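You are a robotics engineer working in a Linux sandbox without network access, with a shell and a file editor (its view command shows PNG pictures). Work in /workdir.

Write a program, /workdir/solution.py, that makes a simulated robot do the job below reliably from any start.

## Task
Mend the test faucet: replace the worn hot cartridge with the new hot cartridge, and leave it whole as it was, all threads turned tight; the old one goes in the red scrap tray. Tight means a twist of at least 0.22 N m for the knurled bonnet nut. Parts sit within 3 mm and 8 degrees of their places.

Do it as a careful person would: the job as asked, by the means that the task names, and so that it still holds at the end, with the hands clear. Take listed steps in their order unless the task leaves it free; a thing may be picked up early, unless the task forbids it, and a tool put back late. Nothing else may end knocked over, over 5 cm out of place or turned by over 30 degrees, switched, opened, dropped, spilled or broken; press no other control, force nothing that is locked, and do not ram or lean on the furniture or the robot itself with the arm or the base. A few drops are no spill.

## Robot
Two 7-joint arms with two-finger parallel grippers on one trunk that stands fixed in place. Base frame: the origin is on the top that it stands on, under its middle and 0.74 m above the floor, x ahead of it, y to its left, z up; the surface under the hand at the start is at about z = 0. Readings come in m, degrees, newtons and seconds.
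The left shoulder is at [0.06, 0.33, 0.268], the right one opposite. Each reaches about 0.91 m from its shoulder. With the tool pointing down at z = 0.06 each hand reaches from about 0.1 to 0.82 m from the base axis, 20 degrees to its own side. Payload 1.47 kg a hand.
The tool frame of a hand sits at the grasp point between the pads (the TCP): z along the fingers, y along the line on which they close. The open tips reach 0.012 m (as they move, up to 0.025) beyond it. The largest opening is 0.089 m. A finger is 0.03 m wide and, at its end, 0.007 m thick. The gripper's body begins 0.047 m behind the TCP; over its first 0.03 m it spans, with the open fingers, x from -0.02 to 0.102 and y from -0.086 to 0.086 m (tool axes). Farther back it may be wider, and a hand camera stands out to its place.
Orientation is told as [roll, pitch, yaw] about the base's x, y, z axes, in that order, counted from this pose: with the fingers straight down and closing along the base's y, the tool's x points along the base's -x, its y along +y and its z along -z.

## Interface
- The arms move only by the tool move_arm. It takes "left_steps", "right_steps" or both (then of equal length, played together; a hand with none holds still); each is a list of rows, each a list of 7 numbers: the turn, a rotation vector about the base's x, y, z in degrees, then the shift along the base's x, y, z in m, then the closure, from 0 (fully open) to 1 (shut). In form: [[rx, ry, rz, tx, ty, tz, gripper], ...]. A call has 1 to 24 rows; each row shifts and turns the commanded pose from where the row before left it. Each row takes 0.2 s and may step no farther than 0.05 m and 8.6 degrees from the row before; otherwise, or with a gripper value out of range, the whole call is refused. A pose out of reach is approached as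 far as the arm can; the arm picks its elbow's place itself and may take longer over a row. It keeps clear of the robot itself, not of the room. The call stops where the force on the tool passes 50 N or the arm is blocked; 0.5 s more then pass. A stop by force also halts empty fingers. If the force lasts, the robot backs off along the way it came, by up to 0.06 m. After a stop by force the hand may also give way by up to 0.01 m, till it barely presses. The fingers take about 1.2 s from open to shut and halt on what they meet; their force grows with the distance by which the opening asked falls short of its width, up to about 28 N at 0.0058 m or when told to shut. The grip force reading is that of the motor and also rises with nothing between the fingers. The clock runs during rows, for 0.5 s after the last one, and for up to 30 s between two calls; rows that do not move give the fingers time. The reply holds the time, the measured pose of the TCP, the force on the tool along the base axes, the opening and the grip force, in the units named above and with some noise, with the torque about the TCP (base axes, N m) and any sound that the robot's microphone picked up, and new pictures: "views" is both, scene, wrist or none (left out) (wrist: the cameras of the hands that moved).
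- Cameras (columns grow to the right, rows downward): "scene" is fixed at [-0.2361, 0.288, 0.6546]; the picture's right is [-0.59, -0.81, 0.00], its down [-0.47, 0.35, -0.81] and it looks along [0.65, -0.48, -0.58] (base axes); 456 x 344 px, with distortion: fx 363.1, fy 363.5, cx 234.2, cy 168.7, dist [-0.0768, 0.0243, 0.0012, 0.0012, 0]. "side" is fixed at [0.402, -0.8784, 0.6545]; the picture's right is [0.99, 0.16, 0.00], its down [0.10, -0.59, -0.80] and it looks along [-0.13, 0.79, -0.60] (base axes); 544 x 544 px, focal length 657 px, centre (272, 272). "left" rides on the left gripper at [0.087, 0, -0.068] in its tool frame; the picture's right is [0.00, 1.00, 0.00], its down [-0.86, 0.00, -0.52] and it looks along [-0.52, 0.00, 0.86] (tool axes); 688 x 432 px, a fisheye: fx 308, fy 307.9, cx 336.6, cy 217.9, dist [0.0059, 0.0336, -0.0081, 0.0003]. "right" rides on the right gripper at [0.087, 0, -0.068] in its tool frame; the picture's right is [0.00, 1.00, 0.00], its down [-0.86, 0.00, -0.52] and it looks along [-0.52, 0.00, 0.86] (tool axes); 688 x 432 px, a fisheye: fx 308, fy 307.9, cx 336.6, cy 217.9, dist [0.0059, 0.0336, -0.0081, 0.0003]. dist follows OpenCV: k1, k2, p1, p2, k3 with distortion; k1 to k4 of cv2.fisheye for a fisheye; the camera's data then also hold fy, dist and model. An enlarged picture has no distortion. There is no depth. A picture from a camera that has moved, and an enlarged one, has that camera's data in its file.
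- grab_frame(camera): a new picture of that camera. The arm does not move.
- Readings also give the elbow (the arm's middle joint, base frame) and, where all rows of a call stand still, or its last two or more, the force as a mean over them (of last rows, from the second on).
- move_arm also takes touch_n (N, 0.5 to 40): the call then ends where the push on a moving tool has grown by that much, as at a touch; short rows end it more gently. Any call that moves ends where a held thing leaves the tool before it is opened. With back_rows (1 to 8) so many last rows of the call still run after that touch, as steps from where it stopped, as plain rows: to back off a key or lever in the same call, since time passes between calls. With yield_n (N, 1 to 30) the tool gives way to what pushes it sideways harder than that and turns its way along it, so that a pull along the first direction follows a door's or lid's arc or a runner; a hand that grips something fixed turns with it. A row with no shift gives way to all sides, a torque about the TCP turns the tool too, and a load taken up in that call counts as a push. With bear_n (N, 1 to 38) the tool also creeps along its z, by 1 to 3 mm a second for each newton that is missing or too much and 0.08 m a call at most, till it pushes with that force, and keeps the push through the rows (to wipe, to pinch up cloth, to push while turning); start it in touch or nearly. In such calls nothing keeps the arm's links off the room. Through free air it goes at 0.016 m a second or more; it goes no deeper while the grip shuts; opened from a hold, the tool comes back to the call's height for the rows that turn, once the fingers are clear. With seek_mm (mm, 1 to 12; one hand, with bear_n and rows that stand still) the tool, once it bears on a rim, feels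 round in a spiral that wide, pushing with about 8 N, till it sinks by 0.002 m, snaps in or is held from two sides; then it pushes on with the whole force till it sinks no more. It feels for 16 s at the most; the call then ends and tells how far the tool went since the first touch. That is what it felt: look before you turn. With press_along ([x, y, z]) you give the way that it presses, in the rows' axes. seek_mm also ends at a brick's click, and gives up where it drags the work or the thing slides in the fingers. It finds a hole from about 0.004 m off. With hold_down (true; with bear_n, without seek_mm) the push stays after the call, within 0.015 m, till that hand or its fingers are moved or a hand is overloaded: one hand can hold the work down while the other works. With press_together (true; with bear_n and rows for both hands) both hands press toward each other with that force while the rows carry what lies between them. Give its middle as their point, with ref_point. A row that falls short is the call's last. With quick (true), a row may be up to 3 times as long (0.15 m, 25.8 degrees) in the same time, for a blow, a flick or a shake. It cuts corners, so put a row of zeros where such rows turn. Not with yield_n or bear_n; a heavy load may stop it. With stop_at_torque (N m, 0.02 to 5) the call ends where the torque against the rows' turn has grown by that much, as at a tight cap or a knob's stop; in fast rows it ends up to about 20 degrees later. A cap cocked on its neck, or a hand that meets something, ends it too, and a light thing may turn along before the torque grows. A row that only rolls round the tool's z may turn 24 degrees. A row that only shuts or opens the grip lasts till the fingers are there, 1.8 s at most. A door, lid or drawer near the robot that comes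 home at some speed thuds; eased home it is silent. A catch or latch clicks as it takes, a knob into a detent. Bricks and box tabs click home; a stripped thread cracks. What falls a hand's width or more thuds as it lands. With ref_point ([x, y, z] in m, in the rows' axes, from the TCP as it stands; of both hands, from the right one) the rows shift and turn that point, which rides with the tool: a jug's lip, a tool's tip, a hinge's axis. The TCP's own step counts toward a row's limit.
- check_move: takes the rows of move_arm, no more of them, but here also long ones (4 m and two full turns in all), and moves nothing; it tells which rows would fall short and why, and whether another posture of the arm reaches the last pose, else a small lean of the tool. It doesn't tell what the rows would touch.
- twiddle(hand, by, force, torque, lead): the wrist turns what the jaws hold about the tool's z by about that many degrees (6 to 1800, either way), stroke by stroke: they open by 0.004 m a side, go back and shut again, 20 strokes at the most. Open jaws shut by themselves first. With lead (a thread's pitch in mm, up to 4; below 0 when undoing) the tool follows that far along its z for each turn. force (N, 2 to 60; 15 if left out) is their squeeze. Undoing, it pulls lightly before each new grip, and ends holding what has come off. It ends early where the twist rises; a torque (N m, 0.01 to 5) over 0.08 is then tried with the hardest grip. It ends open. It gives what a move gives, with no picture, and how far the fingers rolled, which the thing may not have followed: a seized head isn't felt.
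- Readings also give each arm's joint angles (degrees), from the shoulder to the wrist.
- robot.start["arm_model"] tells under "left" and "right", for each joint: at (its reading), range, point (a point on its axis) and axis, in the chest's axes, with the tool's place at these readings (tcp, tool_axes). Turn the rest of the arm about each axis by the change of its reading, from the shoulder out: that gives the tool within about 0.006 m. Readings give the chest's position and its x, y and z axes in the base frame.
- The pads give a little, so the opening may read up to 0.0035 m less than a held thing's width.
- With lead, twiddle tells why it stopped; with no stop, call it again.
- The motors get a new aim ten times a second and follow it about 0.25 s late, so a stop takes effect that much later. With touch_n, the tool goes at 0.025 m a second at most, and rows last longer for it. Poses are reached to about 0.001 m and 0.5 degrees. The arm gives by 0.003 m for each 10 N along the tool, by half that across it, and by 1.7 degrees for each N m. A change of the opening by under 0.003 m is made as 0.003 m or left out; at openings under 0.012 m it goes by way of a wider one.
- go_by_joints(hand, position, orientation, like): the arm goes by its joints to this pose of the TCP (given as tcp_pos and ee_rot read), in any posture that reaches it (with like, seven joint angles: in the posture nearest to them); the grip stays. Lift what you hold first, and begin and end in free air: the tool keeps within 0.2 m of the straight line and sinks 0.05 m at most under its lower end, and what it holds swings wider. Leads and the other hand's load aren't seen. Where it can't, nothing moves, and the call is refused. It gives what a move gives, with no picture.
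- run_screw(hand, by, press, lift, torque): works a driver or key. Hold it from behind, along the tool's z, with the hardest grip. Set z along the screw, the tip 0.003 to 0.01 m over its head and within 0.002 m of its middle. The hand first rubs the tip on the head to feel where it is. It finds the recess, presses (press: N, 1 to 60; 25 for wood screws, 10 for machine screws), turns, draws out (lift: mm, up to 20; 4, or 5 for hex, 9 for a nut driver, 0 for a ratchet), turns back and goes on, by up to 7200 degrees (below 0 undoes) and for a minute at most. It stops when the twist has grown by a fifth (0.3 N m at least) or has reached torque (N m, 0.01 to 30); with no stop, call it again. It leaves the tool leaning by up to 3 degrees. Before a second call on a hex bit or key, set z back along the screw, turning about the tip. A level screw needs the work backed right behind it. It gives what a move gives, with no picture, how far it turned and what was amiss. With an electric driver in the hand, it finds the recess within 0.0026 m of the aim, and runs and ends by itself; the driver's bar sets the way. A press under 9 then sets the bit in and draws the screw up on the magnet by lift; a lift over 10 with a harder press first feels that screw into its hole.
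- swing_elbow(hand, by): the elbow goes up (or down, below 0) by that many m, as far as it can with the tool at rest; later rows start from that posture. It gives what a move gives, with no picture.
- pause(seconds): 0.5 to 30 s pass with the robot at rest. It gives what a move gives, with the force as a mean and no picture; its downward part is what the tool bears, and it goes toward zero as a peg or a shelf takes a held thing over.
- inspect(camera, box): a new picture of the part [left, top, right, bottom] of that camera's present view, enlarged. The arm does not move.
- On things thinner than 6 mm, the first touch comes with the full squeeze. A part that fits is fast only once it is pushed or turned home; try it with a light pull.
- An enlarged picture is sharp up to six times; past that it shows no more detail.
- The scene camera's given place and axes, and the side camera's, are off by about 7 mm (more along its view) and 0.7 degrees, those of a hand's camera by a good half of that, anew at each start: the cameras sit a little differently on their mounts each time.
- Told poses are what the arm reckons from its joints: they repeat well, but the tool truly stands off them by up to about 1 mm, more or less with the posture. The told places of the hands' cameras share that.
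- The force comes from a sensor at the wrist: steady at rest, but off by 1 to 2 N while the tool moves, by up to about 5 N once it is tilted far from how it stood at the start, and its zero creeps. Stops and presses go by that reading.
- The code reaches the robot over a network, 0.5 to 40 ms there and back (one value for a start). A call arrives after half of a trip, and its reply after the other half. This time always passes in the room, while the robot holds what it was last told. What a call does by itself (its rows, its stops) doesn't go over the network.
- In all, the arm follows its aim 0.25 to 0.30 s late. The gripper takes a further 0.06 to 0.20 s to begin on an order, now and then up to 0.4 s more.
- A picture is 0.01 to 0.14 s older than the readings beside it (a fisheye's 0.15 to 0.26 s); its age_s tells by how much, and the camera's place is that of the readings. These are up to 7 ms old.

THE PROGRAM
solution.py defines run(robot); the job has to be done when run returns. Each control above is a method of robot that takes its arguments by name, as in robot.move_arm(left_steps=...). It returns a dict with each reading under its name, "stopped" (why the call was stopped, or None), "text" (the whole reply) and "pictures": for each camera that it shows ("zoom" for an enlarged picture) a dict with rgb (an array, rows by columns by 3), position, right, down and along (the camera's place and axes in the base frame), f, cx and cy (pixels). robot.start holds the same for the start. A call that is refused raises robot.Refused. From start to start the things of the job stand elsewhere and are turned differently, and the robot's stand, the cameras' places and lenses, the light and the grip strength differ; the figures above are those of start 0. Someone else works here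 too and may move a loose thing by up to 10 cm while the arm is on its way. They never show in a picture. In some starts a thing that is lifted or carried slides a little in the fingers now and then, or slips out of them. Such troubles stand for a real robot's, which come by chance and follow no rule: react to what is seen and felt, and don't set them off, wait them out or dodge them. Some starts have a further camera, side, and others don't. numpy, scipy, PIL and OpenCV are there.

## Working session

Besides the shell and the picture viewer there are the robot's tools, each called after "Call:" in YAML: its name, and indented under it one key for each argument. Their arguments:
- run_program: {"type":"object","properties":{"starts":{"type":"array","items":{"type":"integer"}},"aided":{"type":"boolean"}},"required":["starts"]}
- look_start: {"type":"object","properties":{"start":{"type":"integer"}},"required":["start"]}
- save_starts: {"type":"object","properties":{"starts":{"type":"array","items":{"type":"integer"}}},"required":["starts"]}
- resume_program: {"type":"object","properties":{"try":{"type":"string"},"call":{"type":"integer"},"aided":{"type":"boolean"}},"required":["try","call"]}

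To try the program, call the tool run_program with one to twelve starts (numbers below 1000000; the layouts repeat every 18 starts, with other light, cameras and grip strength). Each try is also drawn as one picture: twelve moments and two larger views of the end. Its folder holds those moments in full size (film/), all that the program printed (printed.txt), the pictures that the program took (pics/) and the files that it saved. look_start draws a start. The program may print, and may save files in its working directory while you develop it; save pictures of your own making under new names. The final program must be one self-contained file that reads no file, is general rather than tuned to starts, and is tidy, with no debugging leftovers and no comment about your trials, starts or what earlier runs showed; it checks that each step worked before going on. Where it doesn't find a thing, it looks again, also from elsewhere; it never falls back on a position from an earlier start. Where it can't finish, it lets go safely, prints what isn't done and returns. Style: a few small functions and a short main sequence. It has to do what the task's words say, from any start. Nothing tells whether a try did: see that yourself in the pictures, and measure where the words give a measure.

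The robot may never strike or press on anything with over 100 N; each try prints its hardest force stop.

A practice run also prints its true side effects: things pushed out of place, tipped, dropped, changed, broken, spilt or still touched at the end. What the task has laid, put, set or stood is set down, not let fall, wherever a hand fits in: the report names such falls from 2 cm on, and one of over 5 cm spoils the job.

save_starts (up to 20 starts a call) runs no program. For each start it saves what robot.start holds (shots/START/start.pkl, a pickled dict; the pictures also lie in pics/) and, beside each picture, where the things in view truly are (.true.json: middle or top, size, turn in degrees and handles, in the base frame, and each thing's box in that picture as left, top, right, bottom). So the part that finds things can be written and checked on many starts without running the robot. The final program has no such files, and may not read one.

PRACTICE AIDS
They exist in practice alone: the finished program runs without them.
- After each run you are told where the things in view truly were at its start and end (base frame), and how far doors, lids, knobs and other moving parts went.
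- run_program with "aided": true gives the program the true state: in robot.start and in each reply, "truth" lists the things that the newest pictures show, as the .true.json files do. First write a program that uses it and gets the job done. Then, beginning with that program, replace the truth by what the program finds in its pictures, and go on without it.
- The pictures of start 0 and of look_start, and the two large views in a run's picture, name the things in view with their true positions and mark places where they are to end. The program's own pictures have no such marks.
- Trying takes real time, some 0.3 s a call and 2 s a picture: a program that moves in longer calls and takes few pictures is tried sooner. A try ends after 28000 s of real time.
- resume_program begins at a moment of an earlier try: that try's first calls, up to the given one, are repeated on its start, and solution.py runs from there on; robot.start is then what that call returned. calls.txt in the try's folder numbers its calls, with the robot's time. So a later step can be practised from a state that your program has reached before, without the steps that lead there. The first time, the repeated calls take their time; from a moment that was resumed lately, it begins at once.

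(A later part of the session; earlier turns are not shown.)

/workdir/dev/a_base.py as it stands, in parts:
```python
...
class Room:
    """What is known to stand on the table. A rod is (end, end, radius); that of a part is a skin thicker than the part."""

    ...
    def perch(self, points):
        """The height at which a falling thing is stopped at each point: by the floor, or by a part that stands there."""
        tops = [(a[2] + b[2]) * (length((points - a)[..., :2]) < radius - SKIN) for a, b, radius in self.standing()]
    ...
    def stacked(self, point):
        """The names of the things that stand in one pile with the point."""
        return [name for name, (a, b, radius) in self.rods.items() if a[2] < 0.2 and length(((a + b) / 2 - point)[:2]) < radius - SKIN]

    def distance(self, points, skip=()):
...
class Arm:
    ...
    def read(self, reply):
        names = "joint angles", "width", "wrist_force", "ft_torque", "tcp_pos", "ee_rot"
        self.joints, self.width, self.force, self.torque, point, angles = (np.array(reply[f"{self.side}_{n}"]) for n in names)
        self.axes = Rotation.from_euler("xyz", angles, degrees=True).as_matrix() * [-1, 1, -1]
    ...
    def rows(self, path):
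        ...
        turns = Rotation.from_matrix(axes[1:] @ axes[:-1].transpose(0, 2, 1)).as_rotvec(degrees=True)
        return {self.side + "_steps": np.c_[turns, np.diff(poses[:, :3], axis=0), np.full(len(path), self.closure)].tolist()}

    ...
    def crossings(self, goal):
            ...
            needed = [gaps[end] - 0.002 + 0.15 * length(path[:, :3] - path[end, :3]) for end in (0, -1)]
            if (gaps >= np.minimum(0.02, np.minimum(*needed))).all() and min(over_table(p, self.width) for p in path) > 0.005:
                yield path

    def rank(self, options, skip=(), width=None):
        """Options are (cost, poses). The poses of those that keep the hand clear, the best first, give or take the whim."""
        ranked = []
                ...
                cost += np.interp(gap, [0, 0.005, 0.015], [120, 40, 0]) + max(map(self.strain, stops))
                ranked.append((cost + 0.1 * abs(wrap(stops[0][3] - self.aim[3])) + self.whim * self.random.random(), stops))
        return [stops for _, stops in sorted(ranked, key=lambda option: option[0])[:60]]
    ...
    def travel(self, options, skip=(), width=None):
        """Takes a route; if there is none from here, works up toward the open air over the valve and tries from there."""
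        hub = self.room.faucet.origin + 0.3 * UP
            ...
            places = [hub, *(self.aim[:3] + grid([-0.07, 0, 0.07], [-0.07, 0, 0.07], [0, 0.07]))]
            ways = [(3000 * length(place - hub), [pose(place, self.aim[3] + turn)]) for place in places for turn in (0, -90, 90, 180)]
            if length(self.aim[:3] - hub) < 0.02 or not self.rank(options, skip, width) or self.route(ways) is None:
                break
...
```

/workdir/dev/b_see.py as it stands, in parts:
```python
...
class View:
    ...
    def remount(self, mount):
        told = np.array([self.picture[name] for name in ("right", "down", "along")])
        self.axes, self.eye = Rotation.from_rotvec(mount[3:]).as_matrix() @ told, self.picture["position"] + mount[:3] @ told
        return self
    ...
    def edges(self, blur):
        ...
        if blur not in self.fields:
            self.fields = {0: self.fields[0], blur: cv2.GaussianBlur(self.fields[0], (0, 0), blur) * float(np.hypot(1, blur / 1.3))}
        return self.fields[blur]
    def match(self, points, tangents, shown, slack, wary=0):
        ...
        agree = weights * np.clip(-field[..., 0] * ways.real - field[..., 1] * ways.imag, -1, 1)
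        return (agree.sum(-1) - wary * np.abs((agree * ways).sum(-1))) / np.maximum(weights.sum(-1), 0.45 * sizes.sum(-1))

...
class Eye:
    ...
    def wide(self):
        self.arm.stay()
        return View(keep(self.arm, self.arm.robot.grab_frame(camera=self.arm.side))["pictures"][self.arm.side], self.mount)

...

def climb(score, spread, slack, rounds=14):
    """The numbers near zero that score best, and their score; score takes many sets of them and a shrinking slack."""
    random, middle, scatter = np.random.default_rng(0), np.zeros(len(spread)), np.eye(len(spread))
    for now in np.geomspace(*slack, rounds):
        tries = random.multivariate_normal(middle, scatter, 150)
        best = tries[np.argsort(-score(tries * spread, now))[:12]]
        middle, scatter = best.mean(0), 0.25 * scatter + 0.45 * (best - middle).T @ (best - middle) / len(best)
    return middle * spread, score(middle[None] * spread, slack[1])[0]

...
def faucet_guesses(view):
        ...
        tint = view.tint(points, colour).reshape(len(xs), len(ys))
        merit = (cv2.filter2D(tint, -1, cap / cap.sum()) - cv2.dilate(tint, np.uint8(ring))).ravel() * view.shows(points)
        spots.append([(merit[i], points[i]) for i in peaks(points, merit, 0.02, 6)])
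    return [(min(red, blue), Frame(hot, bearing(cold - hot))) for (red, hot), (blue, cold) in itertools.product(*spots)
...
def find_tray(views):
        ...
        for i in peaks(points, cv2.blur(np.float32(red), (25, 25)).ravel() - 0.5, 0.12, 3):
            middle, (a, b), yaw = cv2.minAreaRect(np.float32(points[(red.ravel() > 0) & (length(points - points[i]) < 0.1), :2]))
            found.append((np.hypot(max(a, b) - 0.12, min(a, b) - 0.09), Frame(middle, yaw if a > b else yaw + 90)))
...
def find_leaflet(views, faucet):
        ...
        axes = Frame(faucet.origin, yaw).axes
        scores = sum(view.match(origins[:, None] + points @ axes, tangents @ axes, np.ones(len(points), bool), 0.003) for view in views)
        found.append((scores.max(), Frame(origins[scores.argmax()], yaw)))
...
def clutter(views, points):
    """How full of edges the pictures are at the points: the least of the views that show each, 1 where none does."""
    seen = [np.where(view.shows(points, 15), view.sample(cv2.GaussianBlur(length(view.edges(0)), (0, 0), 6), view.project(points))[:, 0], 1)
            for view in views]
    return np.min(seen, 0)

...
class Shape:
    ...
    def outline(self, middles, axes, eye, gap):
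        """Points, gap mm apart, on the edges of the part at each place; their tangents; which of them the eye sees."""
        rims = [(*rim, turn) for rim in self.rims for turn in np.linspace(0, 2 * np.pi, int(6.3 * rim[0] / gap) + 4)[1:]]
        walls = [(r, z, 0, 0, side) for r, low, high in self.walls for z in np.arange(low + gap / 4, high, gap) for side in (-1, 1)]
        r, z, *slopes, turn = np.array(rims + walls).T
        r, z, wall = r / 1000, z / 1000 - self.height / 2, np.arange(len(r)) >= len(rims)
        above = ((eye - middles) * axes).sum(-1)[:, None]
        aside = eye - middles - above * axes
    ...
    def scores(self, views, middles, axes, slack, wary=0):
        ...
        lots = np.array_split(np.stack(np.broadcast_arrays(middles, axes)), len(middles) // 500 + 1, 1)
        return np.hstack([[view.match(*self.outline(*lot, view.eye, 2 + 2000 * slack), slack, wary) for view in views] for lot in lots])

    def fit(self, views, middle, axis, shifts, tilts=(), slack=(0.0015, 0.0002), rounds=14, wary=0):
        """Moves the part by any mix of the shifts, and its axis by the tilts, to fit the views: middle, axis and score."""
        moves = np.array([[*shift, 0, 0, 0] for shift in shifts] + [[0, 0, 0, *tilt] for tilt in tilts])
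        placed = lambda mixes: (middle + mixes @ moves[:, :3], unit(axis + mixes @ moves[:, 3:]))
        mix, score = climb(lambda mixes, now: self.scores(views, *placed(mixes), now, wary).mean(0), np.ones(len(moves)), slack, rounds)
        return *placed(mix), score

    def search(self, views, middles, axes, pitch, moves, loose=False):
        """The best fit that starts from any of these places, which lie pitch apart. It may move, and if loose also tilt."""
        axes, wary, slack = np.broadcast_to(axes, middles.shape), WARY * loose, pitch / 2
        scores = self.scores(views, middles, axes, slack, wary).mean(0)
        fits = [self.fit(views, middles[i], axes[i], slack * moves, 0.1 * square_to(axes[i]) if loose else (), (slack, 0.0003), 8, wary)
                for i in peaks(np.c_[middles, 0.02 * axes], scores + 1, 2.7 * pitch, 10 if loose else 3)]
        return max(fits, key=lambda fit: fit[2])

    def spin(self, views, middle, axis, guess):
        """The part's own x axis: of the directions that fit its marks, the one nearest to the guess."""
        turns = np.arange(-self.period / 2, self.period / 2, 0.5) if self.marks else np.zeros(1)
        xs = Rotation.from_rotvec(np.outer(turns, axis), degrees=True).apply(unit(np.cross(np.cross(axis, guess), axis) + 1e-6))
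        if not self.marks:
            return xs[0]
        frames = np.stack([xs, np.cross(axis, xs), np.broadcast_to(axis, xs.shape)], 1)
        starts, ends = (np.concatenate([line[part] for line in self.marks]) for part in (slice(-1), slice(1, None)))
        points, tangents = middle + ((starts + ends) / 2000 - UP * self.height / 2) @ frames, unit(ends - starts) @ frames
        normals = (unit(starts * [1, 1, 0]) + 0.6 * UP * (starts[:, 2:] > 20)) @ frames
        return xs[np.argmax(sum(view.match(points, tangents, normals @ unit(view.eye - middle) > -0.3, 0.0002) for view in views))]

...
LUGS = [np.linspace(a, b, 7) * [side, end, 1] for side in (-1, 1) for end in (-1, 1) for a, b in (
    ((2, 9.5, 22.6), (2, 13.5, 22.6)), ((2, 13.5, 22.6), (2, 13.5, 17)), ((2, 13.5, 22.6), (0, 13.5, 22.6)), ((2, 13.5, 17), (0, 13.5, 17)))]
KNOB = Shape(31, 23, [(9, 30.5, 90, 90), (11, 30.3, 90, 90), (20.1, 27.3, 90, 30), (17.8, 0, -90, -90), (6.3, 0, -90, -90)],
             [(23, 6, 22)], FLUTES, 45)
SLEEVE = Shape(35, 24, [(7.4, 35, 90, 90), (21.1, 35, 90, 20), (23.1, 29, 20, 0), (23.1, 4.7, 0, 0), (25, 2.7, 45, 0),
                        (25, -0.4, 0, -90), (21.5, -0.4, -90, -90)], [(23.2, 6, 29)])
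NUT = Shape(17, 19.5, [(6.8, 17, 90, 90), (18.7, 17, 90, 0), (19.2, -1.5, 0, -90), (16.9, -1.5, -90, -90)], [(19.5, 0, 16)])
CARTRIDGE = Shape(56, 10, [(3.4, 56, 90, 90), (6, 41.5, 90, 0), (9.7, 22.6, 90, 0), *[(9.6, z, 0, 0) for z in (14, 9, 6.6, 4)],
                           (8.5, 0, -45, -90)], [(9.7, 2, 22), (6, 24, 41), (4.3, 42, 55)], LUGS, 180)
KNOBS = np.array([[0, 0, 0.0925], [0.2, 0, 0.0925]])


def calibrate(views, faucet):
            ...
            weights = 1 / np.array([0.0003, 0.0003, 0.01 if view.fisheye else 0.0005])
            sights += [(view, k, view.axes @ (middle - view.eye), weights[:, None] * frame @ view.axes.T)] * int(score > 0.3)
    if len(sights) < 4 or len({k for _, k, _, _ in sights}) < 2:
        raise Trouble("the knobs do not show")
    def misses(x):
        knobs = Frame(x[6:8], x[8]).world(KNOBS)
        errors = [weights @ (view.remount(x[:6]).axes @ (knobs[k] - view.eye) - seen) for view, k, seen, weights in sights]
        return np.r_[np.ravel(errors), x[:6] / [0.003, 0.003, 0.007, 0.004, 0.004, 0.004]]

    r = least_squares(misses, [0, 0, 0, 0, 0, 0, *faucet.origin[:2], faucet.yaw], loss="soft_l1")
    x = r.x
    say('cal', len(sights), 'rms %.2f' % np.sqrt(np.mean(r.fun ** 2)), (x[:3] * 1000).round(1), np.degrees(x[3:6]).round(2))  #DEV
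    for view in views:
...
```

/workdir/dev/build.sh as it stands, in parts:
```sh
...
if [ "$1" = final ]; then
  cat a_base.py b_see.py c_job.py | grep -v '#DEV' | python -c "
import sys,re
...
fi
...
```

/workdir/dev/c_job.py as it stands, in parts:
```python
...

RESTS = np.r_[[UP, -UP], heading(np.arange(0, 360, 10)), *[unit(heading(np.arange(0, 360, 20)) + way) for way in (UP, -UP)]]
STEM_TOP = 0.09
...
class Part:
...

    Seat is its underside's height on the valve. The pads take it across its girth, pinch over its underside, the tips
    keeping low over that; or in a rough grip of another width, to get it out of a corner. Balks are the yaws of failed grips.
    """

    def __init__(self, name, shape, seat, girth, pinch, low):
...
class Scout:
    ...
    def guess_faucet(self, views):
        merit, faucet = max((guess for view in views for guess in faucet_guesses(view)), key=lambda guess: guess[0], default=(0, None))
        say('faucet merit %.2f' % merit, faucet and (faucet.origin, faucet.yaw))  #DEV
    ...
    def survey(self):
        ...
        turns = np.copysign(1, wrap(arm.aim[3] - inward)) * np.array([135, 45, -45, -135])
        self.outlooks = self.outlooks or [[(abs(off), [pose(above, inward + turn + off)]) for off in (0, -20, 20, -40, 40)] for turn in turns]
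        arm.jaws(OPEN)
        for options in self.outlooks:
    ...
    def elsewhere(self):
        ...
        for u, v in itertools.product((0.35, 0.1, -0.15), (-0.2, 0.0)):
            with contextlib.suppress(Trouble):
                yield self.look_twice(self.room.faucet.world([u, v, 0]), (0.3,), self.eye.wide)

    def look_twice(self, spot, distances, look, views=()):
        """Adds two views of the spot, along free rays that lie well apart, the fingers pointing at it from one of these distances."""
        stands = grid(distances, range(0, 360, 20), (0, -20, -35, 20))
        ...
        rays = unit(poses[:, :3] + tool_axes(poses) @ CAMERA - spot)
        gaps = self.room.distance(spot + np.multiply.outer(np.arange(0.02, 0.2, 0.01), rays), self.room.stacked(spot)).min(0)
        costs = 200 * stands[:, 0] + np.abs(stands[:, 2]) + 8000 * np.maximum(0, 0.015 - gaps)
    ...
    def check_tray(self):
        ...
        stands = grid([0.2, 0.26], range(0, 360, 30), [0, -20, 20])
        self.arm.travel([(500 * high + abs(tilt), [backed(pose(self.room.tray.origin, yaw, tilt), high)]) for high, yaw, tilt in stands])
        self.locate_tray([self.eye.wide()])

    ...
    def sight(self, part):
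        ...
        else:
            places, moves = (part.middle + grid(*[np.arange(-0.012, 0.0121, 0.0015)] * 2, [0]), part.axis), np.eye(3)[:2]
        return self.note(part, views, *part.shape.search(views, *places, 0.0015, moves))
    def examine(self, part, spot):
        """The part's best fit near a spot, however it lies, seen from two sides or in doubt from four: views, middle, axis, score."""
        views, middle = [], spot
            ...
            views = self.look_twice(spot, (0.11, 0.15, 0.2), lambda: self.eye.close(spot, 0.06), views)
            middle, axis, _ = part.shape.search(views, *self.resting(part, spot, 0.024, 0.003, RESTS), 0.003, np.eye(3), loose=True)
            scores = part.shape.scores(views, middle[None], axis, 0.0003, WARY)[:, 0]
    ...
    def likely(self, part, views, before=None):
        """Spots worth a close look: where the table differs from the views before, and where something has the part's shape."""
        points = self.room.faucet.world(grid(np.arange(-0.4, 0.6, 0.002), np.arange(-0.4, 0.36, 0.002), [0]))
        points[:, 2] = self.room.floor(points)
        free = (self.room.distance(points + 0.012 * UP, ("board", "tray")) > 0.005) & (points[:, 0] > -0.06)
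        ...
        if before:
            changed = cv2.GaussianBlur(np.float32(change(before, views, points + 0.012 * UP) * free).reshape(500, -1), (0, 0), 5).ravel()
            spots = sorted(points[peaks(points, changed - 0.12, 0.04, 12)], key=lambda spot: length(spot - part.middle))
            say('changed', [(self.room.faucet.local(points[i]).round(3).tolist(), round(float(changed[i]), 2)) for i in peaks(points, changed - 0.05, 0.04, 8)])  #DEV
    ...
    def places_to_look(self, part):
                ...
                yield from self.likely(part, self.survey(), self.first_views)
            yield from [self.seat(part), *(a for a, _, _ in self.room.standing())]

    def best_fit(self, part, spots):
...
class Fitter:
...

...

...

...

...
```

```bash
cd /workdir/dev; cat > tidy1.py <<'EOF'
from ed import sub
sub('a_base.py', [
('''    """What is known to stand on the table. A rod is (end, end, radius); that of a part is a skin thicker than the part."""''',
 '''    """What is known to stand on the table. A rod is (end, end, radius); a part's is a skin thicker than the part."""'''),
('''        """The height at which a falling thing is stopped at each point: by the floor, or by a part that stands there."""''',
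 '''        """The height at which a falling thing is stopped at each point: by the floor or by a part standing there."""'''),
('''        return [name for name, (a, b, radius) in self.rods.items() if a[2] < 0.2 and length(((a + b) / 2 - point)[:2]) < radius - SKIN]''',
 '''        return [name for name, (a, b, radius) in self.rods.items()
                if a[2] < 0.2 and length(((a + b) / 2 - point)[:2]) < radius - SKIN]'''),
('''        self.joints, self.width, self.force, self.torque, point, angles = (np.array(reply[f"{self.side}_{n}"]) for n in names)''',
 '''        values = [np.array(reply[f"{self.side}_{name}"]) for name in names]
        self.joints, self.width, self.force, self.torque, point, angles = values'''),
('''        return {self.side + "_steps": np.c_[turns, np.diff(poses[:, :3], axis=0), np.full(len(path), self.closure)].tolist()}''',
 '''        rows = np.c_[turns, np.diff(poses[:, :3], axis=0), np.full(len(path), self.closure)]
        return {self.side + "_steps": rows.tolist()}'''),
('''            if (gaps >= np.minimum(0.02, np.minimum(*needed))).all() and min(over_table(p, self.width) for p in path) > 0.005:
''','''            clear = (gaps >= np.minimum(0.02, np.minimum(*needed))).all()
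            if clear and min(over_table(p, self.width) for p in path) > 0.005:
'''),
('''        """Options are (cost, poses). The poses of those that keep the hand clear, the best first, give or take the whim."""''',
 '''        """Options are (cost, poses). The poses of those that keep the hand clear, best first, give or take the whim."""'''),
('''                ranked.append((cost + 0.1 * abs(wrap(stops[0][3] - self.aim[3])) + self.whim * self.random.random(), stops))''',
 '''                cost += 0.1 * abs(wrap(stops[0][3] - self.aim[3])) + self.whim * self.random.random()
                ranked.append((cost, stops))'''),
('''        """Takes a route; if there is none from here, works up toward the open air over the valve and tries from there."""''',
 '''        """Takes a route; if there is none from here, works up toward the open air over the valve and tries again."""'''),
('''            ways = [(3000 * length(place - hub), [pose(place, self.aim[3] + turn)]) for place in places for turn in (0, -90, 90, 180)]''',
 '''            ways = [(3000 * length(place - hub), [pose(place, self.aim[3] + turn)])
                    for place in places for turn in (0, -90, 90, 180)]'''),
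])
sub('b_see.py', [
('''        self.axes, self.eye = Rotation.from_rotvec(mount[3:]).as_matrix() @ told, self.picture["position"] + mount[:3] @ told''',
 '''        self.axes = Rotation.from_rotvec(mount[3:]).as_matrix() @ told
        self.eye = self.picture["position"] + mount[:3] @ told'''),
('''            self.fields = {0: self.fields[0], blur: cv2.GaussianBlur(self.fields[0], (0, 0), blur) * float(np.hypot(1, blur / 1.3))}''',
 '''            blurred = cv2.GaussianBlur(self.fields[0], (0, 0), blur) * float(np.hypot(1, blur / 1.3))
            self.fields = {0: self.fields[0], blur: blurred}'''),
('''        return (agree.sum(-1) - wary * np.abs((agree * ways).sum(-1))) / np.maximum(weights.sum(-1), 0.45 * sizes.sum(-1))''',
 '''        worth = agree.sum(-1) - wary * np.abs((agree * ways).sum(-1))
        return worth / np.maximum(weights.sum(-1), 0.45 * sizes.sum(-1))'''),
('''        merit = (cv2.filter2D(tint, -1, cap / cap.sum()) - cv2.dilate(tint, np.uint8(ring))).ravel() * view.shows(points)
''','''        merit = cv2.filter2D(tint, -1, cap / cap.sum()) - cv2.dilate(tint, np.uint8(ring))
        merit = merit.ravel() * view.shows(points)
'''),
('''            middle, (a, b), yaw = cv2.minAreaRect(np.float32(points[(red.ravel() > 0) & (length(points - points[i]) < 0.1), :2]))''',
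 '''            patch = points[(red.ravel() > 0) & (length(points - points[i]) < 0.1)]
            middle, (a, b), yaw = cv2.minAreaRect(np.float32(patch[:, :2]))'''),
('''        scores = sum(view.match(origins[:, None] + points @ axes, tangents @ axes, np.ones(len(points), bool), 0.003) for view in views)''',
 '''        outlines = origins[:, None] + points @ axes, tangents @ axes, np.ones(len(points), bool)
        scores = sum(view.match(*outlines, 0.003) for view in views)'''),
('''    seen = [np.where(view.shows(points, 15), view.sample(cv2.GaussianBlur(length(view.edges(0)), (0, 0), 6), view.project(points))[:, 0], 1)
            for view in views]
''','''    seen = []
    for view in views:
        busy = cv2.GaussianBlur(length(view.edges(0)), (0, 0), 6)
        seen.append(np.where(view.shows(points, 15), view.sample(busy, view.project(points))[:, 0], 1))
'''),
('''        rims = [(*rim, turn) for rim in self.rims for turn in np.linspace(0, 2 * np.pi, int(6.3 * rim[0] / gap) + 4)[1:]]
        walls = [(r, z, 0, 0, side) for r, low, high in self.walls for z in np.arange(low + gap / 4, high, gap) for side in (-1, 1)]
''','''        rims = [(*rim, turn) for rim in self.rims
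                for turn in np.linspace(0, 2 * np.pi, int(6.3 * rim[0] / gap) + 4)[1:]]
        walls = [(r, z, 0, 0, side) for r, low, high in self.walls
                 for z in np.arange(low + gap / 4, high, gap) for side in (-1, 1)]
'''),
('''        return np.hstack([[view.match(*self.outline(*lot, view.eye, 2 + 2000 * slack), slack, wary) for view in views] for lot in lots])''',
 '''        return np.hstack([[view.match(*self.outline(*lot, view.eye, 2 + 2000 * slack), slack, wary) for view in views]
                          for lot in lots])'''),
('''        """Moves the part by any mix of the shifts, and its axis by the tilts, to fit the views: middle, axis and score."""''',
 '''        """Moves the part by any mix of the shifts, and its axis by the tilts, to fit the views: middle, axis, score."""'''),
('''        placed = lambda mixes: (middle + mixes @ moves[:, :3], unit(axis + mixes @ moves[:, 3:]))
        mix, score = climb(lambda mixes, now: self.scores(views, *placed(mixes), now, wary).mean(0), np.ones(len(moves)), slack, rounds)
''','''
        def placed(mixes):
            return middle + mixes @ moves[:, :3], unit(axis + mixes @ moves[:, 3:])

        def merit(mixes, now):
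            return self.scores(views, *placed(mixes), now, wary).mean(0)

        mix, score = climb(merit, len(moves), slack, rounds)
'''),
('''def climb(score, spread, slack, rounds=14):
    """The numbers near zero that score best, and their score; score takes many sets of them and a shrinking slack."""
    random, middle, scatter = np.random.default_rng(0), np.zeros(len(spread)), np.eye(len(spread))''',
'''def climb(score, count, slack, rounds):
    """So many numbers near zero that score best, and their score; score takes sets of them and a shrinking slack."""
    random, middle, scatter = np.random.default_rng(0), np.zeros(count), np.eye(count)'''),
('''score(tries * spread, now)''','''score(tries, now)'''),
('''    return middle * spread, score(middle[None] * spread, slack[1])[0]''','''    return middle, score(middle[None], slack[1])[0]'''),
('''        """The best fit that starts from any of these places, which lie pitch apart. It may move, and if loose also tilt."""''',
 '''        """The best fit from any of these places, which lie pitch apart. It may move, and if loose also tilt."""'''),
('''        fits = [self.fit(views, middles[i], axes[i], slack * moves, 0.1 * square_to(axes[i]) if loose else (), (slack, 0.0003), 8, wary)
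                for i in peaks(np.c_[middles, 0.02 * axes], scores + 1, 2.7 * pitch, 10 if loose else 3)]
''','''        fits = []
        for i in peaks(np.c_[middles, 0.02 * axes], scores + 1, 2.7 * pitch, 10 if loose else 3):
            tilts = 0.1 * square_to(axes[i]) if loose else ()
            fits.append(self.fit(views, middles[i], axes[i], slack * moves, tilts, (slack, 0.0003), 8, wary))
'''),
('''        turns = np.arange(-self.period / 2, self.period / 2, 0.5) if self.marks else np.zeros(1)
        xs = Rotation.from_rotvec(np.outer(turns, axis), degrees=True).apply(unit(np.cross(np.cross(axis, guess), axis) + 1e-6))
        if not self.marks:
            return xs[0]
''','''        guess = unit(np.cross(np.cross(axis, guess), axis) + 1e-6)
        if not self.marks:
            return guess
        turns = np.arange(-self.period / 2, self.period / 2, 0.5)
        xs = Rotation.from_rotvec(np.outer(turns, axis), degrees=True).apply(guess)
'''),
('''        points, tangents = middle + ((starts + ends) / 2000 - UP * self.height / 2) @ frames, unit(ends - starts) @ frames
''','''        points = middle + ((starts + ends) / 2000 - UP * self.height / 2) @ frames
        tangents = unit(ends - starts) @ frames
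'''),
('''        return xs[np.argmax(sum(view.match(points, tangents, normals @ unit(view.eye - middle) > -0.3, 0.0002) for view in views))]''',
 '''        scores = [view.match(points, tangents, normals @ unit(view.eye - middle) > -0.3, 0.0002) for view in views]
        return xs[np.argmax(sum(scores))]'''),
('''    ((2, 9.5, 22.6), (2, 13.5, 22.6)), ((2, 13.5, 22.6), (2, 13.5, 17)), ((2, 13.5, 22.6), (0, 13.5, 22.6)), ((2, 13.5, 17), (0, 13.5, 17)))]
KNOB = Shape(31, 23, [(9, 30.5, 90, 90), (11, 30.3, 90, 90), (20.1, 27.3, 90, 30), (17.8, 0, -90, -90), (6.3, 0, -90, -90)],
             [(23, 6, 22)], FLUTES, 45)
''','''    ((2, 9.5, 22.6), (2, 13.5, 22.6)), ((2, 13.5, 22.6), (2, 13.5, 17)),
    ((2, 13.5, 22.6), (0, 13.5, 22.6)), ((2, 13.5, 17), (0, 13.5, 17)))]
KNOB = Shape(31, 23, [(9, 30.5, 90, 90), (11, 30.3, 90, 90), (20.1, 27.3, 90, 30), (17.8, 0, -90, -90),
                      (6.3, 0, -90, -90)], [(23, 6, 22)], FLUTES, 45)
'''),
('''NUT = Shape(17, 19.5, [(6.8, 17, 90, 90), (18.7, 17, 90, 0), (19.2, -1.5, 0, -90), (16.9, -1.5, -90, -90)], [(19.5, 0, 16)])
CARTRIDGE = Shape(56, 10, [(3.4, 56, 90, 90), (6, 41.5, 90, 0), (9.7, 22.6, 90, 0), *[(9.6, z, 0, 0) for z in (14, 9, 6.6, 4)],
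                           (8.5, 0, -45, -90)], [(9.7, 2, 22), (6, 24, 41), (4.3, 42, 55)], LUGS, 180)
''','''NUT = Shape(17, 19.5, [(6.8, 17, 90, 90), (18.7, 17, 90, 0), (19.2, -1.5, 0, -90), (16.9, -1.5, -90, -90)],
            [(19.5, 0, 16)])
CARTRIDGE = Shape(56, 10, [(3.4, 56, 90, 90), (6, 41.5, 90, 0), (9.7, 22.6, 90, 0),
                           *[(9.6, z, 0, 0) for z in (14, 9, 6.6, 4)], (8.5, 0, -45, -90)],
                  [(9.7, 2, 22), (6, 24, 41), (4.3, 42, 55)], LUGS, 180)
'''),
('''            sights += [(view, k, view.axes @ (middle - view.eye), weights[:, None] * frame @ view.axes.T)] * int(score > 0.3)
''','''            if score > 0.3:
                sights.append((view, k, view.axes @ (middle - view.eye), weights[:, None] * frame @ view.axes.T))
'''),
('''        errors = [weights @ (view.remount(x[:6]).axes @ (knobs[k] - view.eye) - seen) for view, k, seen, weights in sights]''',
 '''        errors = [weights @ (view.remount(x[:6]).axes @ (knobs[k] - view.eye) - seen)
                  for view, k, seen, weights in sights]'''),
('''    r = least_squares(misses, [0, 0, 0, 0, 0, 0, *faucet.origin[:2], faucet.yaw], loss="soft_l1")
    x = r.x
    say('cal', len(sights), 'rms %.2f' % np.sqrt(np.mean(r.fun ** 2)),''','''    x = least_squares(misses, [0, 0, 0, 0, 0, 0, *faucet.origin[:2], faucet.yaw], loss="soft_l1").x
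    say('cal', len(sights), 'rms %.2f' % np.sqrt(np.mean(misses(x) ** 2)),'''),
('''        return View(keep(self.arm, self.arm.robot.grab_frame(camera=self.arm.side))["pictures"][self.arm.side], self.mount)''',
 '''        return View(keep(self.arm, self.arm.robot.grab_frame(camera=self.arm.side))["pictures"][self.arm.side], self.mount)'''),
])
sub('c_job.py', [
('''RESTS = np.r_[[UP, -UP], heading(np.arange(0, 360, 10)), *[unit(heading(np.arange(0, 360, 20)) + way) for way in (UP, -UP)]]''',
 '''RESTS = np.concatenate([[UP, -UP], heading(np.arange(0, 360, 10)),
                        *[unit(heading(np.arange(0, 360, 20)) + way) for way in (UP, -UP)]])'''),
('''    Seat is its underside's height on the valve. The pads take it across its girth, pinch over its underside, the tips
    keeping low over that; or in a rough grip of another width, to get it out of a corner. Balks are the yaws of failed grips.
''','''    Seat is its underside's height on the valve. The pads take it across its girth, pinch over its underside, the tips
    keeping low over that; or in a rough grip of another width, to get it out of a corner.
    Balks are the yaws of grips that failed.
'''),
('''        merit, faucet = max((guess for view in views for guess in faucet_guesses(view)), key=lambda guess: guess[0], default=(0, None))''',
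 '''        guesses = [guess for view in views for guess in faucet_guesses(view)]
        merit, faucet = max(guesses, key=lambda guess: guess[0], default=(0, None))'''),
('''        self.outlooks = self.outlooks or [[(abs(off), [pose(above, inward + turn + off)]) for off in (0, -20, 20, -40, 40)] for turn in turns]''',
 '''        self.outlooks = self.outlooks or [
            [(abs(off), [pose(above, inward + turn + off)]) for off in (0, -20, 20, -40, 40)] for turn in turns]'''),
('''        """Adds two views of the spot, along free rays that lie well apart, the fingers pointing at it from one of these distances."""''',
 '''        """Adds two views of the spot along free rays that lie well apart, each from one of these distances."""'''),
('''        gaps = self.room.distance(spot + np.multiply.outer(np.arange(0.02, 0.2, 0.01), rays), self.room.stacked(spot)).min(0)''',
 '''        on_rays = spot + np.multiply.outer(np.arange(0.02, 0.2, 0.01), rays)
        gaps = self.room.distance(on_rays, self.room.stacked(spot)).min(0)'''),
('''        self.arm.travel([(500 * high + abs(tilt), [backed(pose(self.room.tray.origin, yaw, tilt), high)]) for high, yaw, tilt in stands])''',
 '''        self.arm.travel([(500 * high + abs(tilt), [backed(pose(self.room.tray.origin, yaw, tilt), high)])
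                         for high, yaw, tilt in stands])'''),
('''            places, moves = (part.middle + grid(*[np.arange(-0.012, 0.0121, 0.0015)] * 2, [0]), part.axis), np.eye(3)[:2]''',
 '''            offsets = np.arange(-0.012, 0.0121, 0.0015)
            places, moves = (part.middle + grid(offsets, offsets, [0]), part.axis), np.eye(3)[:2]'''),
('''        """The part's best fit near a spot, however it lies, seen from two sides or in doubt from four: views, middle, axis, score."""''',
 '''        """The part's best fit near a spot, however it lies, from two to four sides: views, middle, axis and score."""'''),
('''            middle, axis, _ = part.shape.search(views, *self.resting(part, spot, 0.024, 0.003, RESTS), 0.003, np.eye(3), loose=True)''',
 '''            places = self.resting(part, spot, 0.024, 0.003, RESTS)
            middle, axis, _ = part.shape.search(views, *places, 0.003, np.eye(3), loose=True)'''),
('''        """Spots worth a close look: where the table differs from the views before, and where something has the part's shape."""''',
 '''        """Spots worth a close look: where the table differs from the views before, or a thing has the part's shape."""'''),
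('''            changed = cv2.GaussianBlur(np.float32(change(before, views, points + 0.012 * UP) * free).reshape(500, -1), (0, 0), 5).ravel()
''','''            changed = np.float32(change(before, views, points + 0.012 * UP) * free)
            changed = cv2.GaussianBlur(changed.reshape(len(us), len(vs)), (0, 0), 5).ravel()
'''),
('''        points = self.room.faucet.world(grid(np.arange(-0.4, 0.6, 0.002), np.arange(-0.4, 0.36, 0.002), [0]))
''','''        us, vs = np.arange(-0.4, 0.6, 0.002), np.arange(-0.4, 0.36, 0.002)
        points = self.room.faucet.world(grid(us, vs, [0]))
'''),
('''            yield from [self.seat(part), *(a for a, _, _ in self.room.standing())]
''','''            yield from [self.seat(part), *(a for a, _, _ in self.room.standing())]
'''),
('''        for spots in itertools.chain([self.places_to_look(part)], (self.likely(part, views)[:2] for views in self.elsewhere())):
''','''        farther = (self.likely(part, views)[:2] for views in self.elsewhere())
        for spots in itertools.chain([self.places_to_look(part)], farther):
'''),
('''        self.worn, self.new = (Part(name, CARTRIDGE, 0.034, 0.012, 0.038, 0.025) for name in ("worn cartridge", "new cartridge"))''',
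 '''        self.worn = Part("worn cartridge", CARTRIDGE, 0.034, 0.012, 0.038, 0.025)
        self.new = Part("new cartridge", CARTRIDGE, 0.034, 0.012, 0.038, 0.025)'''),
('''        grip = kept_over(backed(pose(part.middle + along * part.axis + aside * heading(yaw), yaw, tilt), 0.013), lowest, part.width)
''','''        pads = pose(part.middle + along * part.axis + aside * heading(yaw), yaw, tilt)
        grip = kept_over(backed(pads, 0.013), lowest, part.width)
'''),
('''        first, step = (bearing(part.mark), 45 if part is self.knob and not part.rough else 15) if level else (bearing(part.axis) + slant, 180)
''','''        fine = 45 if part is self.knob and not part.rough else 15
        first, step = (bearing(part.mark), fine) if level else (bearing(part.axis) + slant, 180)
'''),
('''        asides = np.array([0, -1, 1, -2, 2]) * (0.01 if part.shape is CARTRIDGE and slant != 90 else 0.006) if part.rough else [0]
''','''        spacing = 0.01 if part.shape is CARTRIDGE and slant != 90 else 0.006
        asides = np.array([0, -1, 1, -2, 2]) * spacing if part.rough else [0]
'''),
('''            cost = 0.3 * awry + abs(tilt) + 2000 * abs(aside) + 200 * (abs(upright) > 5) + 5 * abs(upright - np.clip(upright, *TILTS))
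''','''            cost = 0.3 * awry + abs(tilt) + 2000 * abs(aside)
            cost += 200 * (abs(upright) > 5) + 5 * abs(upright - np.clip(upright, *TILTS))
'''),
('''        return [part.name, *room.stacked(middle), *["tray"] * int(room.in_tray(middle)), *["board"] * int(room.on_board(middle))]''',
 '''        bases = ["tray"] * int(room.in_tray(middle)) + ["board"] * int(room.on_board(middle))
        return [part.name, *room.stacked(middle), *bases]'''),
('''        """Picks the part up by its proper grip, or else by a rough one at some slant to its axis; failing that, pushes it."""''',
 '''        """Picks the part up by its proper grip or a rough one at some slant to its axis; failing that, pushes it."""'''),
('''        for slant in ([None, None, 0] if abs(part.axis[2]) > 0.97 else [None, 0, 90, 25, -25, 55, -55])[len(part.balks):]:
''','''        slants = [None, None, 0] if abs(part.axis[2]) > 0.97 else [None, 0, 90, 25, -25, 55, -55]
        for slant in slants[len(part.balks):]:
'''),
('''        part.width = 2 * part.shape.rise(part.axis, heading(bearing(part.axis) + slant + 90)) if part.rough else part.girth
''','''        part.width = part.girth
        if part.rough:
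            part.width = 2 * part.shape.rise(part.axis, heading(bearing(part.axis) + slant + 90))
'''),
('''        part.lost, turned = False, wrap(bearing(part.mark) - bearing(mark)) * (part is self.knob and part.axis[2] > 0.97)
''','''        part.lost = False
        turned = wrap(bearing(part.mark) - bearing(mark)) * (part is self.knob and part.axis[2] > 0.97)
'''),
('''        """The ways to push the part along with the shut fingertips, as options for travel; best are those toward open ground."""''',
 '''        """The ways to push the part with the shut fingertips, as options for travel; best toward open ground."""'''),
('''            cost = 20000 * max(0, gaps[0] - gaps[1]) + 4000 * max(0, 0.08 - gaps[2]) + 1000 * max(0, 0.25 - length(track[2] - self.arm.base))
''','''            cost = 20000 * max(0, gaps[0] - gaps[1]) + 4000 * max(0, 0.08 - gaps[2])
            cost += 1000 * max(0, 0.25 - length(track[2] - self.arm.base))
'''),
('''        self.in_hand = np.array([part.middle - arm.pose[:3], part.axis, part.mark]) @ arm.axes * [[1, on_valve, 1], [1, 1, 1], [1, 1, 1]]
''','''        self.in_hand = np.array([part.middle - arm.pose[:3], part.axis, part.mark]) @ arm.axes
        self.in_hand[0, 1] *= on_valve
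'''),
('''            awkward = arm.strain(again) + 300 * (arm.clearance(again[None])[0] < 0.015) if abs(axis[2]) < 0.7 and not skip else 0
''','''            regripped = abs(axis[2]) < 0.7 and not skip
            awkward = arm.strain(again) + 300 * (arm.clearance(again[None])[0] < 0.015) if regripped else 0
'''),
('''        own, other, gaps = length(spots - arm.base), length(spots - arm.base * [1, -1, 1]), room.distance(spots + 0.02 * UP)
        cramped = np.maximum(0, [0.27 - own, own - 0.62, 0.24 - other, 6 * (0.21 - other), 0.16 - spots[:, 0], 3 * (0.07 - gaps)]).sum(0)
        costs, fit = 300 * length(spots - room.faucet.origin) + 1000 * cramped, (gaps > 0.05) & (own > 0.2) & (spots[:, 0] > 0.05)
''','''        own, other = length(spots - arm.base), length(spots - arm.base * [1, -1, 1])
        gaps = room.distance(spots + 0.02 * UP)
        cramps = [0.27 - own, own - 0.62, 0.24 - other, 6 * (0.21 - other), 0.16 - spots[:, 0], 3 * (0.07 - gaps)]
        costs = 300 * length(spots - room.faucet.origin) + 1000 * np.maximum(0, cramps).sum(0)
        fit = (gaps > 0.05) & (own > 0.2) & (spots[:, 0] > 0.05)
'''),
('''        places = arm.pose[:3] + (self.in_hand[0] + grid(np.arange(-0.008, 0.0081, 0.001), [0], np.arange(-0.01, 0.0101, 0.001))) @ arm.axes.T
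''','''        slides = grid(np.arange(-0.008, 0.0081, 0.001), [0], np.arange(-0.01, 0.0101, 0.001))
        places = arm.pose[:3] + (self.in_hand[0] + slides) @ arm.axes.T
'''),
('''            options.append((0.3 * abs(wrap((home + stops[-1])[3] / 2 - faucet.yaw)) + 40 * (turn > 0 and part is not self.nut), stops))
''','''            awry = abs(wrap((home + stops[-1])[3] / 2 - faucet.yaw))
            options.append((0.3 * awry + 40 * (turn > 0 and part is not self.nut), stops))
'''),
('''        with contextlib.suppress(Trouble):
            if self.held:
                self.park(self.held)
        with contextlib.suppress(Trouble):
''','''        with contextlib.suppress(Trouble, self.arm.robot.Refused):
            if self.held:
                self.park(self.held)
        with contextlib.suppress(Trouble, self.arm.robot.Refused):
'''),
('''    steps = [(f"take off the {part.name}", part, fitter.park, fitter.parked) for part in (fitter.knob, fitter.sleeve, fitter.nut)]
    steps += [("scrap the worn cartridge", fitter.worn, fitter.scrap, fitter.scrapped)]
    steps += [(f"fit the {part.name}", part, fitter.put_on, fitter.seated) for part in (fitter.new, fitter.nut, fitter.sleeve, fitter.knob)]
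''','''    covers = [fitter.knob, fitter.sleeve, fitter.nut]
    steps = [(f"take off the {part.name}", part, fitter.park, fitter.parked) for part in covers]
    steps += [("scrap the worn cartridge", fitter.worn, fitter.scrap, fitter.scrapped)]
    steps += [(f"fit the {part.name}", part, fitter.put_on, fitter.seated) for part in [fitter.new, *covers[::-1]]]
'''),
('''        self.arm, self.room, self.held = self.scout.arm, self.scout.room, None
''','''        self.arm, self.room = self.scout.arm, self.scout.room
        self.held, self.in_hand, self.tilt = None, None, 0.0
'''),
('''    """Takes the parts from place to place with one hand."""
''','''    """Takes the parts from place to place with one hand.

    Of the held part, in_hand has the middle, axis and mark in the tool frame, and tilt the hand's tilt as it took it.
    """
'''),
])
EOF
python tidy1.py && grep -n "climb(" b_see.py c_job.py; ./build.sh final; awk 'length>120 {print FILENAME":"FNR": "length": "$0}' ../solution.py; python --version
```

```text
b_see.py:98:def climb(score, count, slack, rounds):
b_see.py:240:        mix, score = climb(merit, len(moves), slack, rounds)
1287 ../solution.py
Python 3.13.15
```

```bash
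cd /workdir/dev; ./mk.sh plain 0 17; cp /tmp/o.txt /tmp/new_plain.txt; cat t33.py | head -30; ls /workdir/runs | tail -5; ls /workdir/runs/025* | head -30
```

```text
OK 18 of 18
from rl import *
# re-run the search on the pictures in which a part lay on top of the sleeve
def case(run,name,shape,sleeve,near):
    files=sorted((f for f in glob.glob(f'/workdir/runs/{run}/pics/*.png') if '/000_' not in f),key=lambda f:int(f.split('/')[-1].split('_')[0]))
    L=open(f'/workdir/runs/{run}/log.txt').read().split('\n'); pend=[]; n=0
    for l in L:
        if l.startswith('cal '): x=nums(l)[2:]; mount=np.r_[x[:3]/1000,np.radians(x[3:])]
        if l.startswith('room '): x=nums(l); f=Frame(x[:2],x[3])
        if l.startswith('PIC'): pend.append(files[int(l.split()[1])-1])
        if l.startswith('TRY '+name):
            V=[View(picture(p),mount) for p in pend[-2:]]
            A=[np.eye(3)-np.outer(r,r) for r in[unit(v.axes.T@[(v.tones.shape[1]/2-v.picture['cx']),(v.tones.shape[0]/2-v.picture['cy']),v.focus]) for v in V]]
            spot=np.linalg.solve(sum(A),sum(a@v.eye for a,v in zip(A,V)))
            if length((spot-near)[:2])>0.035 or n>3: continue
            n+=1; sc=Scout.__new__(Scout); sc.room=Room(); sc.room.faucet=f; sc.room.tray=Frame(f.world([.38,-.06,0]),f.yaw)
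            s=Part('trim sleeve',SLEEVE,0,0,0,0); s.middle=np.array(sleeve); sc.room.rods['trim sleeve']=s.rod()
            p=Part(name,shape,0.04,0,0,0); m,ax,_=shape.search(V,*sc.resting(p,spot,0.024,0.003,RESTS),0.003,np.eye(3),loose=True)
            print(run,'off %.0f'%(1000*length((spot-near)[:2])),'err',((m-near)*1000).round(1),ax.round(2),shape.scores(V,m[None],ax,0.0003,WARY)[:,0].round(2),'gap %.3f'%sc.room.distance(m,('board','tray')),sc.room.stacked(m))
case('024_start118','bonnet nut',NUT,[0.156,-0.084,0.0175],np.array([0.162,-0.102,0.044]))
case('021_start61','new cartridge',CARTRIDGE,[0.149,-0.071,0.0175],np.array([0.154,-0.078,0.063]))
025_start85
025_start86
025_start87
025_start88
025_start89
/workdir/runs/025_start76:
calls.txt
film
film.png
log.txt
pics
printed.txt
solution.py

/workdir/runs/025_start77:
calls.txt
film
film.png
log.txt
pics
printed.txt
solution.py

/workdir/runs/025_start78:
calls.txt
film
film.png
log.txt
pics
printed.txt
solution.py

/workdir/runs/025_start79:
calls.txt
film
```

```bash
cd /workdir/dev; cat rl.py | head -20; cat > t34.py <<'EOF'
import glob,json,numpy as np,os,types
from PIL import Image
os.chdir('/tmp')
def load(d):
    G={}; exec(''.join(open(f'/workdir/dev/{d}{f}').read() for f in('a_base.py','b_see.py','c_job.py'))+open('/workdir/dev/z_dev.py').read(),G); return types.SimpleNamespace(**G)
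def picture(p):
    j=json.load(open(p[:-4]+'.json')); j={k:(np.array(v) if isinstance(v,list) and k!='dist' else v) for k,v in j.items()}; j['rgb']=np.array(Image.open(p).convert('RGB')); return j
files=sorted((f for f in glob.glob('/workdir/runs/025_start76/pics/*.png') if '/000_' not in f),key=lambda f:int(f.split('/')[-1].split('_')[0]))
print([f.split('/')[-1] for f in files[:9]])
for d in('old3/',''):
    m=load(d); V=[m.View(picture(p)) for p in files[:4]]
    sc=m.Scout.__new__(m.Scout); sc.room=m.Room(); sc.eye=types.SimpleNamespace(); sc.elsewhere=lambda:[]
    sc.measure_room(V); r=sc.room
    print(r.faucet.origin,r.faucet.yaw,r.leaflet.origin,r.leaflet.yaw,r.tray.origin,r.tray.yaw,len(sc.bare),sc.eye.mount)
    p=m.Part('new cartridge',m.CARTRIDGE,0.034,0.012,0.038,0.025); p.middle=r.faucet.origin
    spots=sc.likely(p,V,V[::1]); print(np.array(spots))
    W=[m.View(picture(q),sc.eye.mount) for q in files[4:6]]
    mid,ax,s=p.shape.search(W,*sc.resting(p,spots[0],0.024,0.003,m.RESTS),0.003,np.eye(3),loose=True); print(mid,ax,s,p.shape.spin(W,mid,ax,m.heading(0)),m.NUT.spin(W,mid,ax,m.heading(0)))
EOF
python t34.py
```

```text
"""Loads the pictures and fits of a full run from its log."""
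import sys,re,json,glob,time,collections
import numpy as np
exec(open('/workdir/dev/a_base.py').read()); exec(open('/workdir/dev/b_see.py').read()); exec(open('/workdir/dev/c_job.py').read())
np.set_printoptions(precision=4,suppress=True,linewidth=200)
say=print
sys.path.insert(0,'/workdir')
from mont import mont
def nums(s): return np.array([float(x) for x in re.findall(r'-?\d+\.?\d*(?:e-?\d+)?',s)])
def picture(f):
    d=json.load(open(f[:-4]+'.json')); d={k:np.array(v) if isinstance(v,list) else v for k,v in d.items()}
    d['rgb']=cv2.imread(f)[:,:,::-1].copy(); return d
def draw(v,shape,mid,ax,col=(0,255,0),im=None):
    im=v.picture["rgb"][:,:,::-1].copy() if im is None else im
    p,t,s=shape.outline(mid[None],ax[None],v.eye,1.5)
    for q in v.project(p)[s&v.window(p)]: cv2.circle(im,tuple((q*8).round().astype(int)),8 if not v.fisheye else 0,col,-1,cv2.LINE_AA,3)
    return im
SH={'knob':KNOB,'trim sleeve':SLEEVE,'bonnet nut':NUT,'worn cartridge':CARTRIDGE,'new cartridge':CARTRIDGE}
def load(run):
    files=sorted(f for f in glob.glob(f'/workdir/runs/{run}/pics/*.png') if '/000_' not in f)
['012_right.png', '016_right.png', '021_right.png', '027_right.png', '034_zoom.png', '039_zoom.png', '045_zoom.png', '051_zoom.png', '056_zoom.png']
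[0.2121 0.0291 0.    ] -44.6774984599842 [ 0.4461 -0.0926  0.    ] -44.6774984599842 [ 0.4375 -0.276   0.    ] 135.0 1066 [ 0.0021  0.0008 -0.0083  0.0031 -0.0004  0.    ]
[[ 0.0449  0.0847  0.    ]
 [ 0.1599 -0.2455  0.    ]
 [ 0.385  -0.0435  0.    ]
 [ 0.3552 -0.0168  0.    ]]
[0.0553 0.0803 0.0259] [ 0.6384 -0.2824  0.716 ] 0.17893742 [ 0.7255  0.5313 -0.4374] [ 0.7697  0.2342 -0.5939]
[0.2121 0.0291 0.    ] -44.6774984599842 [ 0.4461 -0.0926  0.    ] -44.6774984599842 [ 0.4375 -0.276   0.    ] 135.0 1066 [ 0.0021  0.0008 -0.0083  0.0031 -0.0004  0.    ]
[[ 0.0449  0.0847  0.    ]
 [ 0.1599 -0.2455  0.    ]
 [ 0.385  -0.0435  0.    ]
 [ 0.3552 -0.0168  0.    ]]
[0.0553 0.0803 0.0259] [ 0.6384 -0.2824  0.716 ] 0.17893742 [ 0.7255  0.5313 -0.4374] [ 0.7697  0.2342 -0.5939]
```

```bash
cd /workdir/dev; ./mk.sh drop 0 17; ./build.sh final; grep -nE "say\(|keep\(|WHY|log\(|DEV|truth|open\(|time\." ../solution.py
```

```text
OK 18 of 18
1287 ../solution.py
363:        self.tones = np.log(picture["rgb"].astype(np.float32) + 20)
733:        """Four views from high over the hot valve, from the same poses each time."""
```

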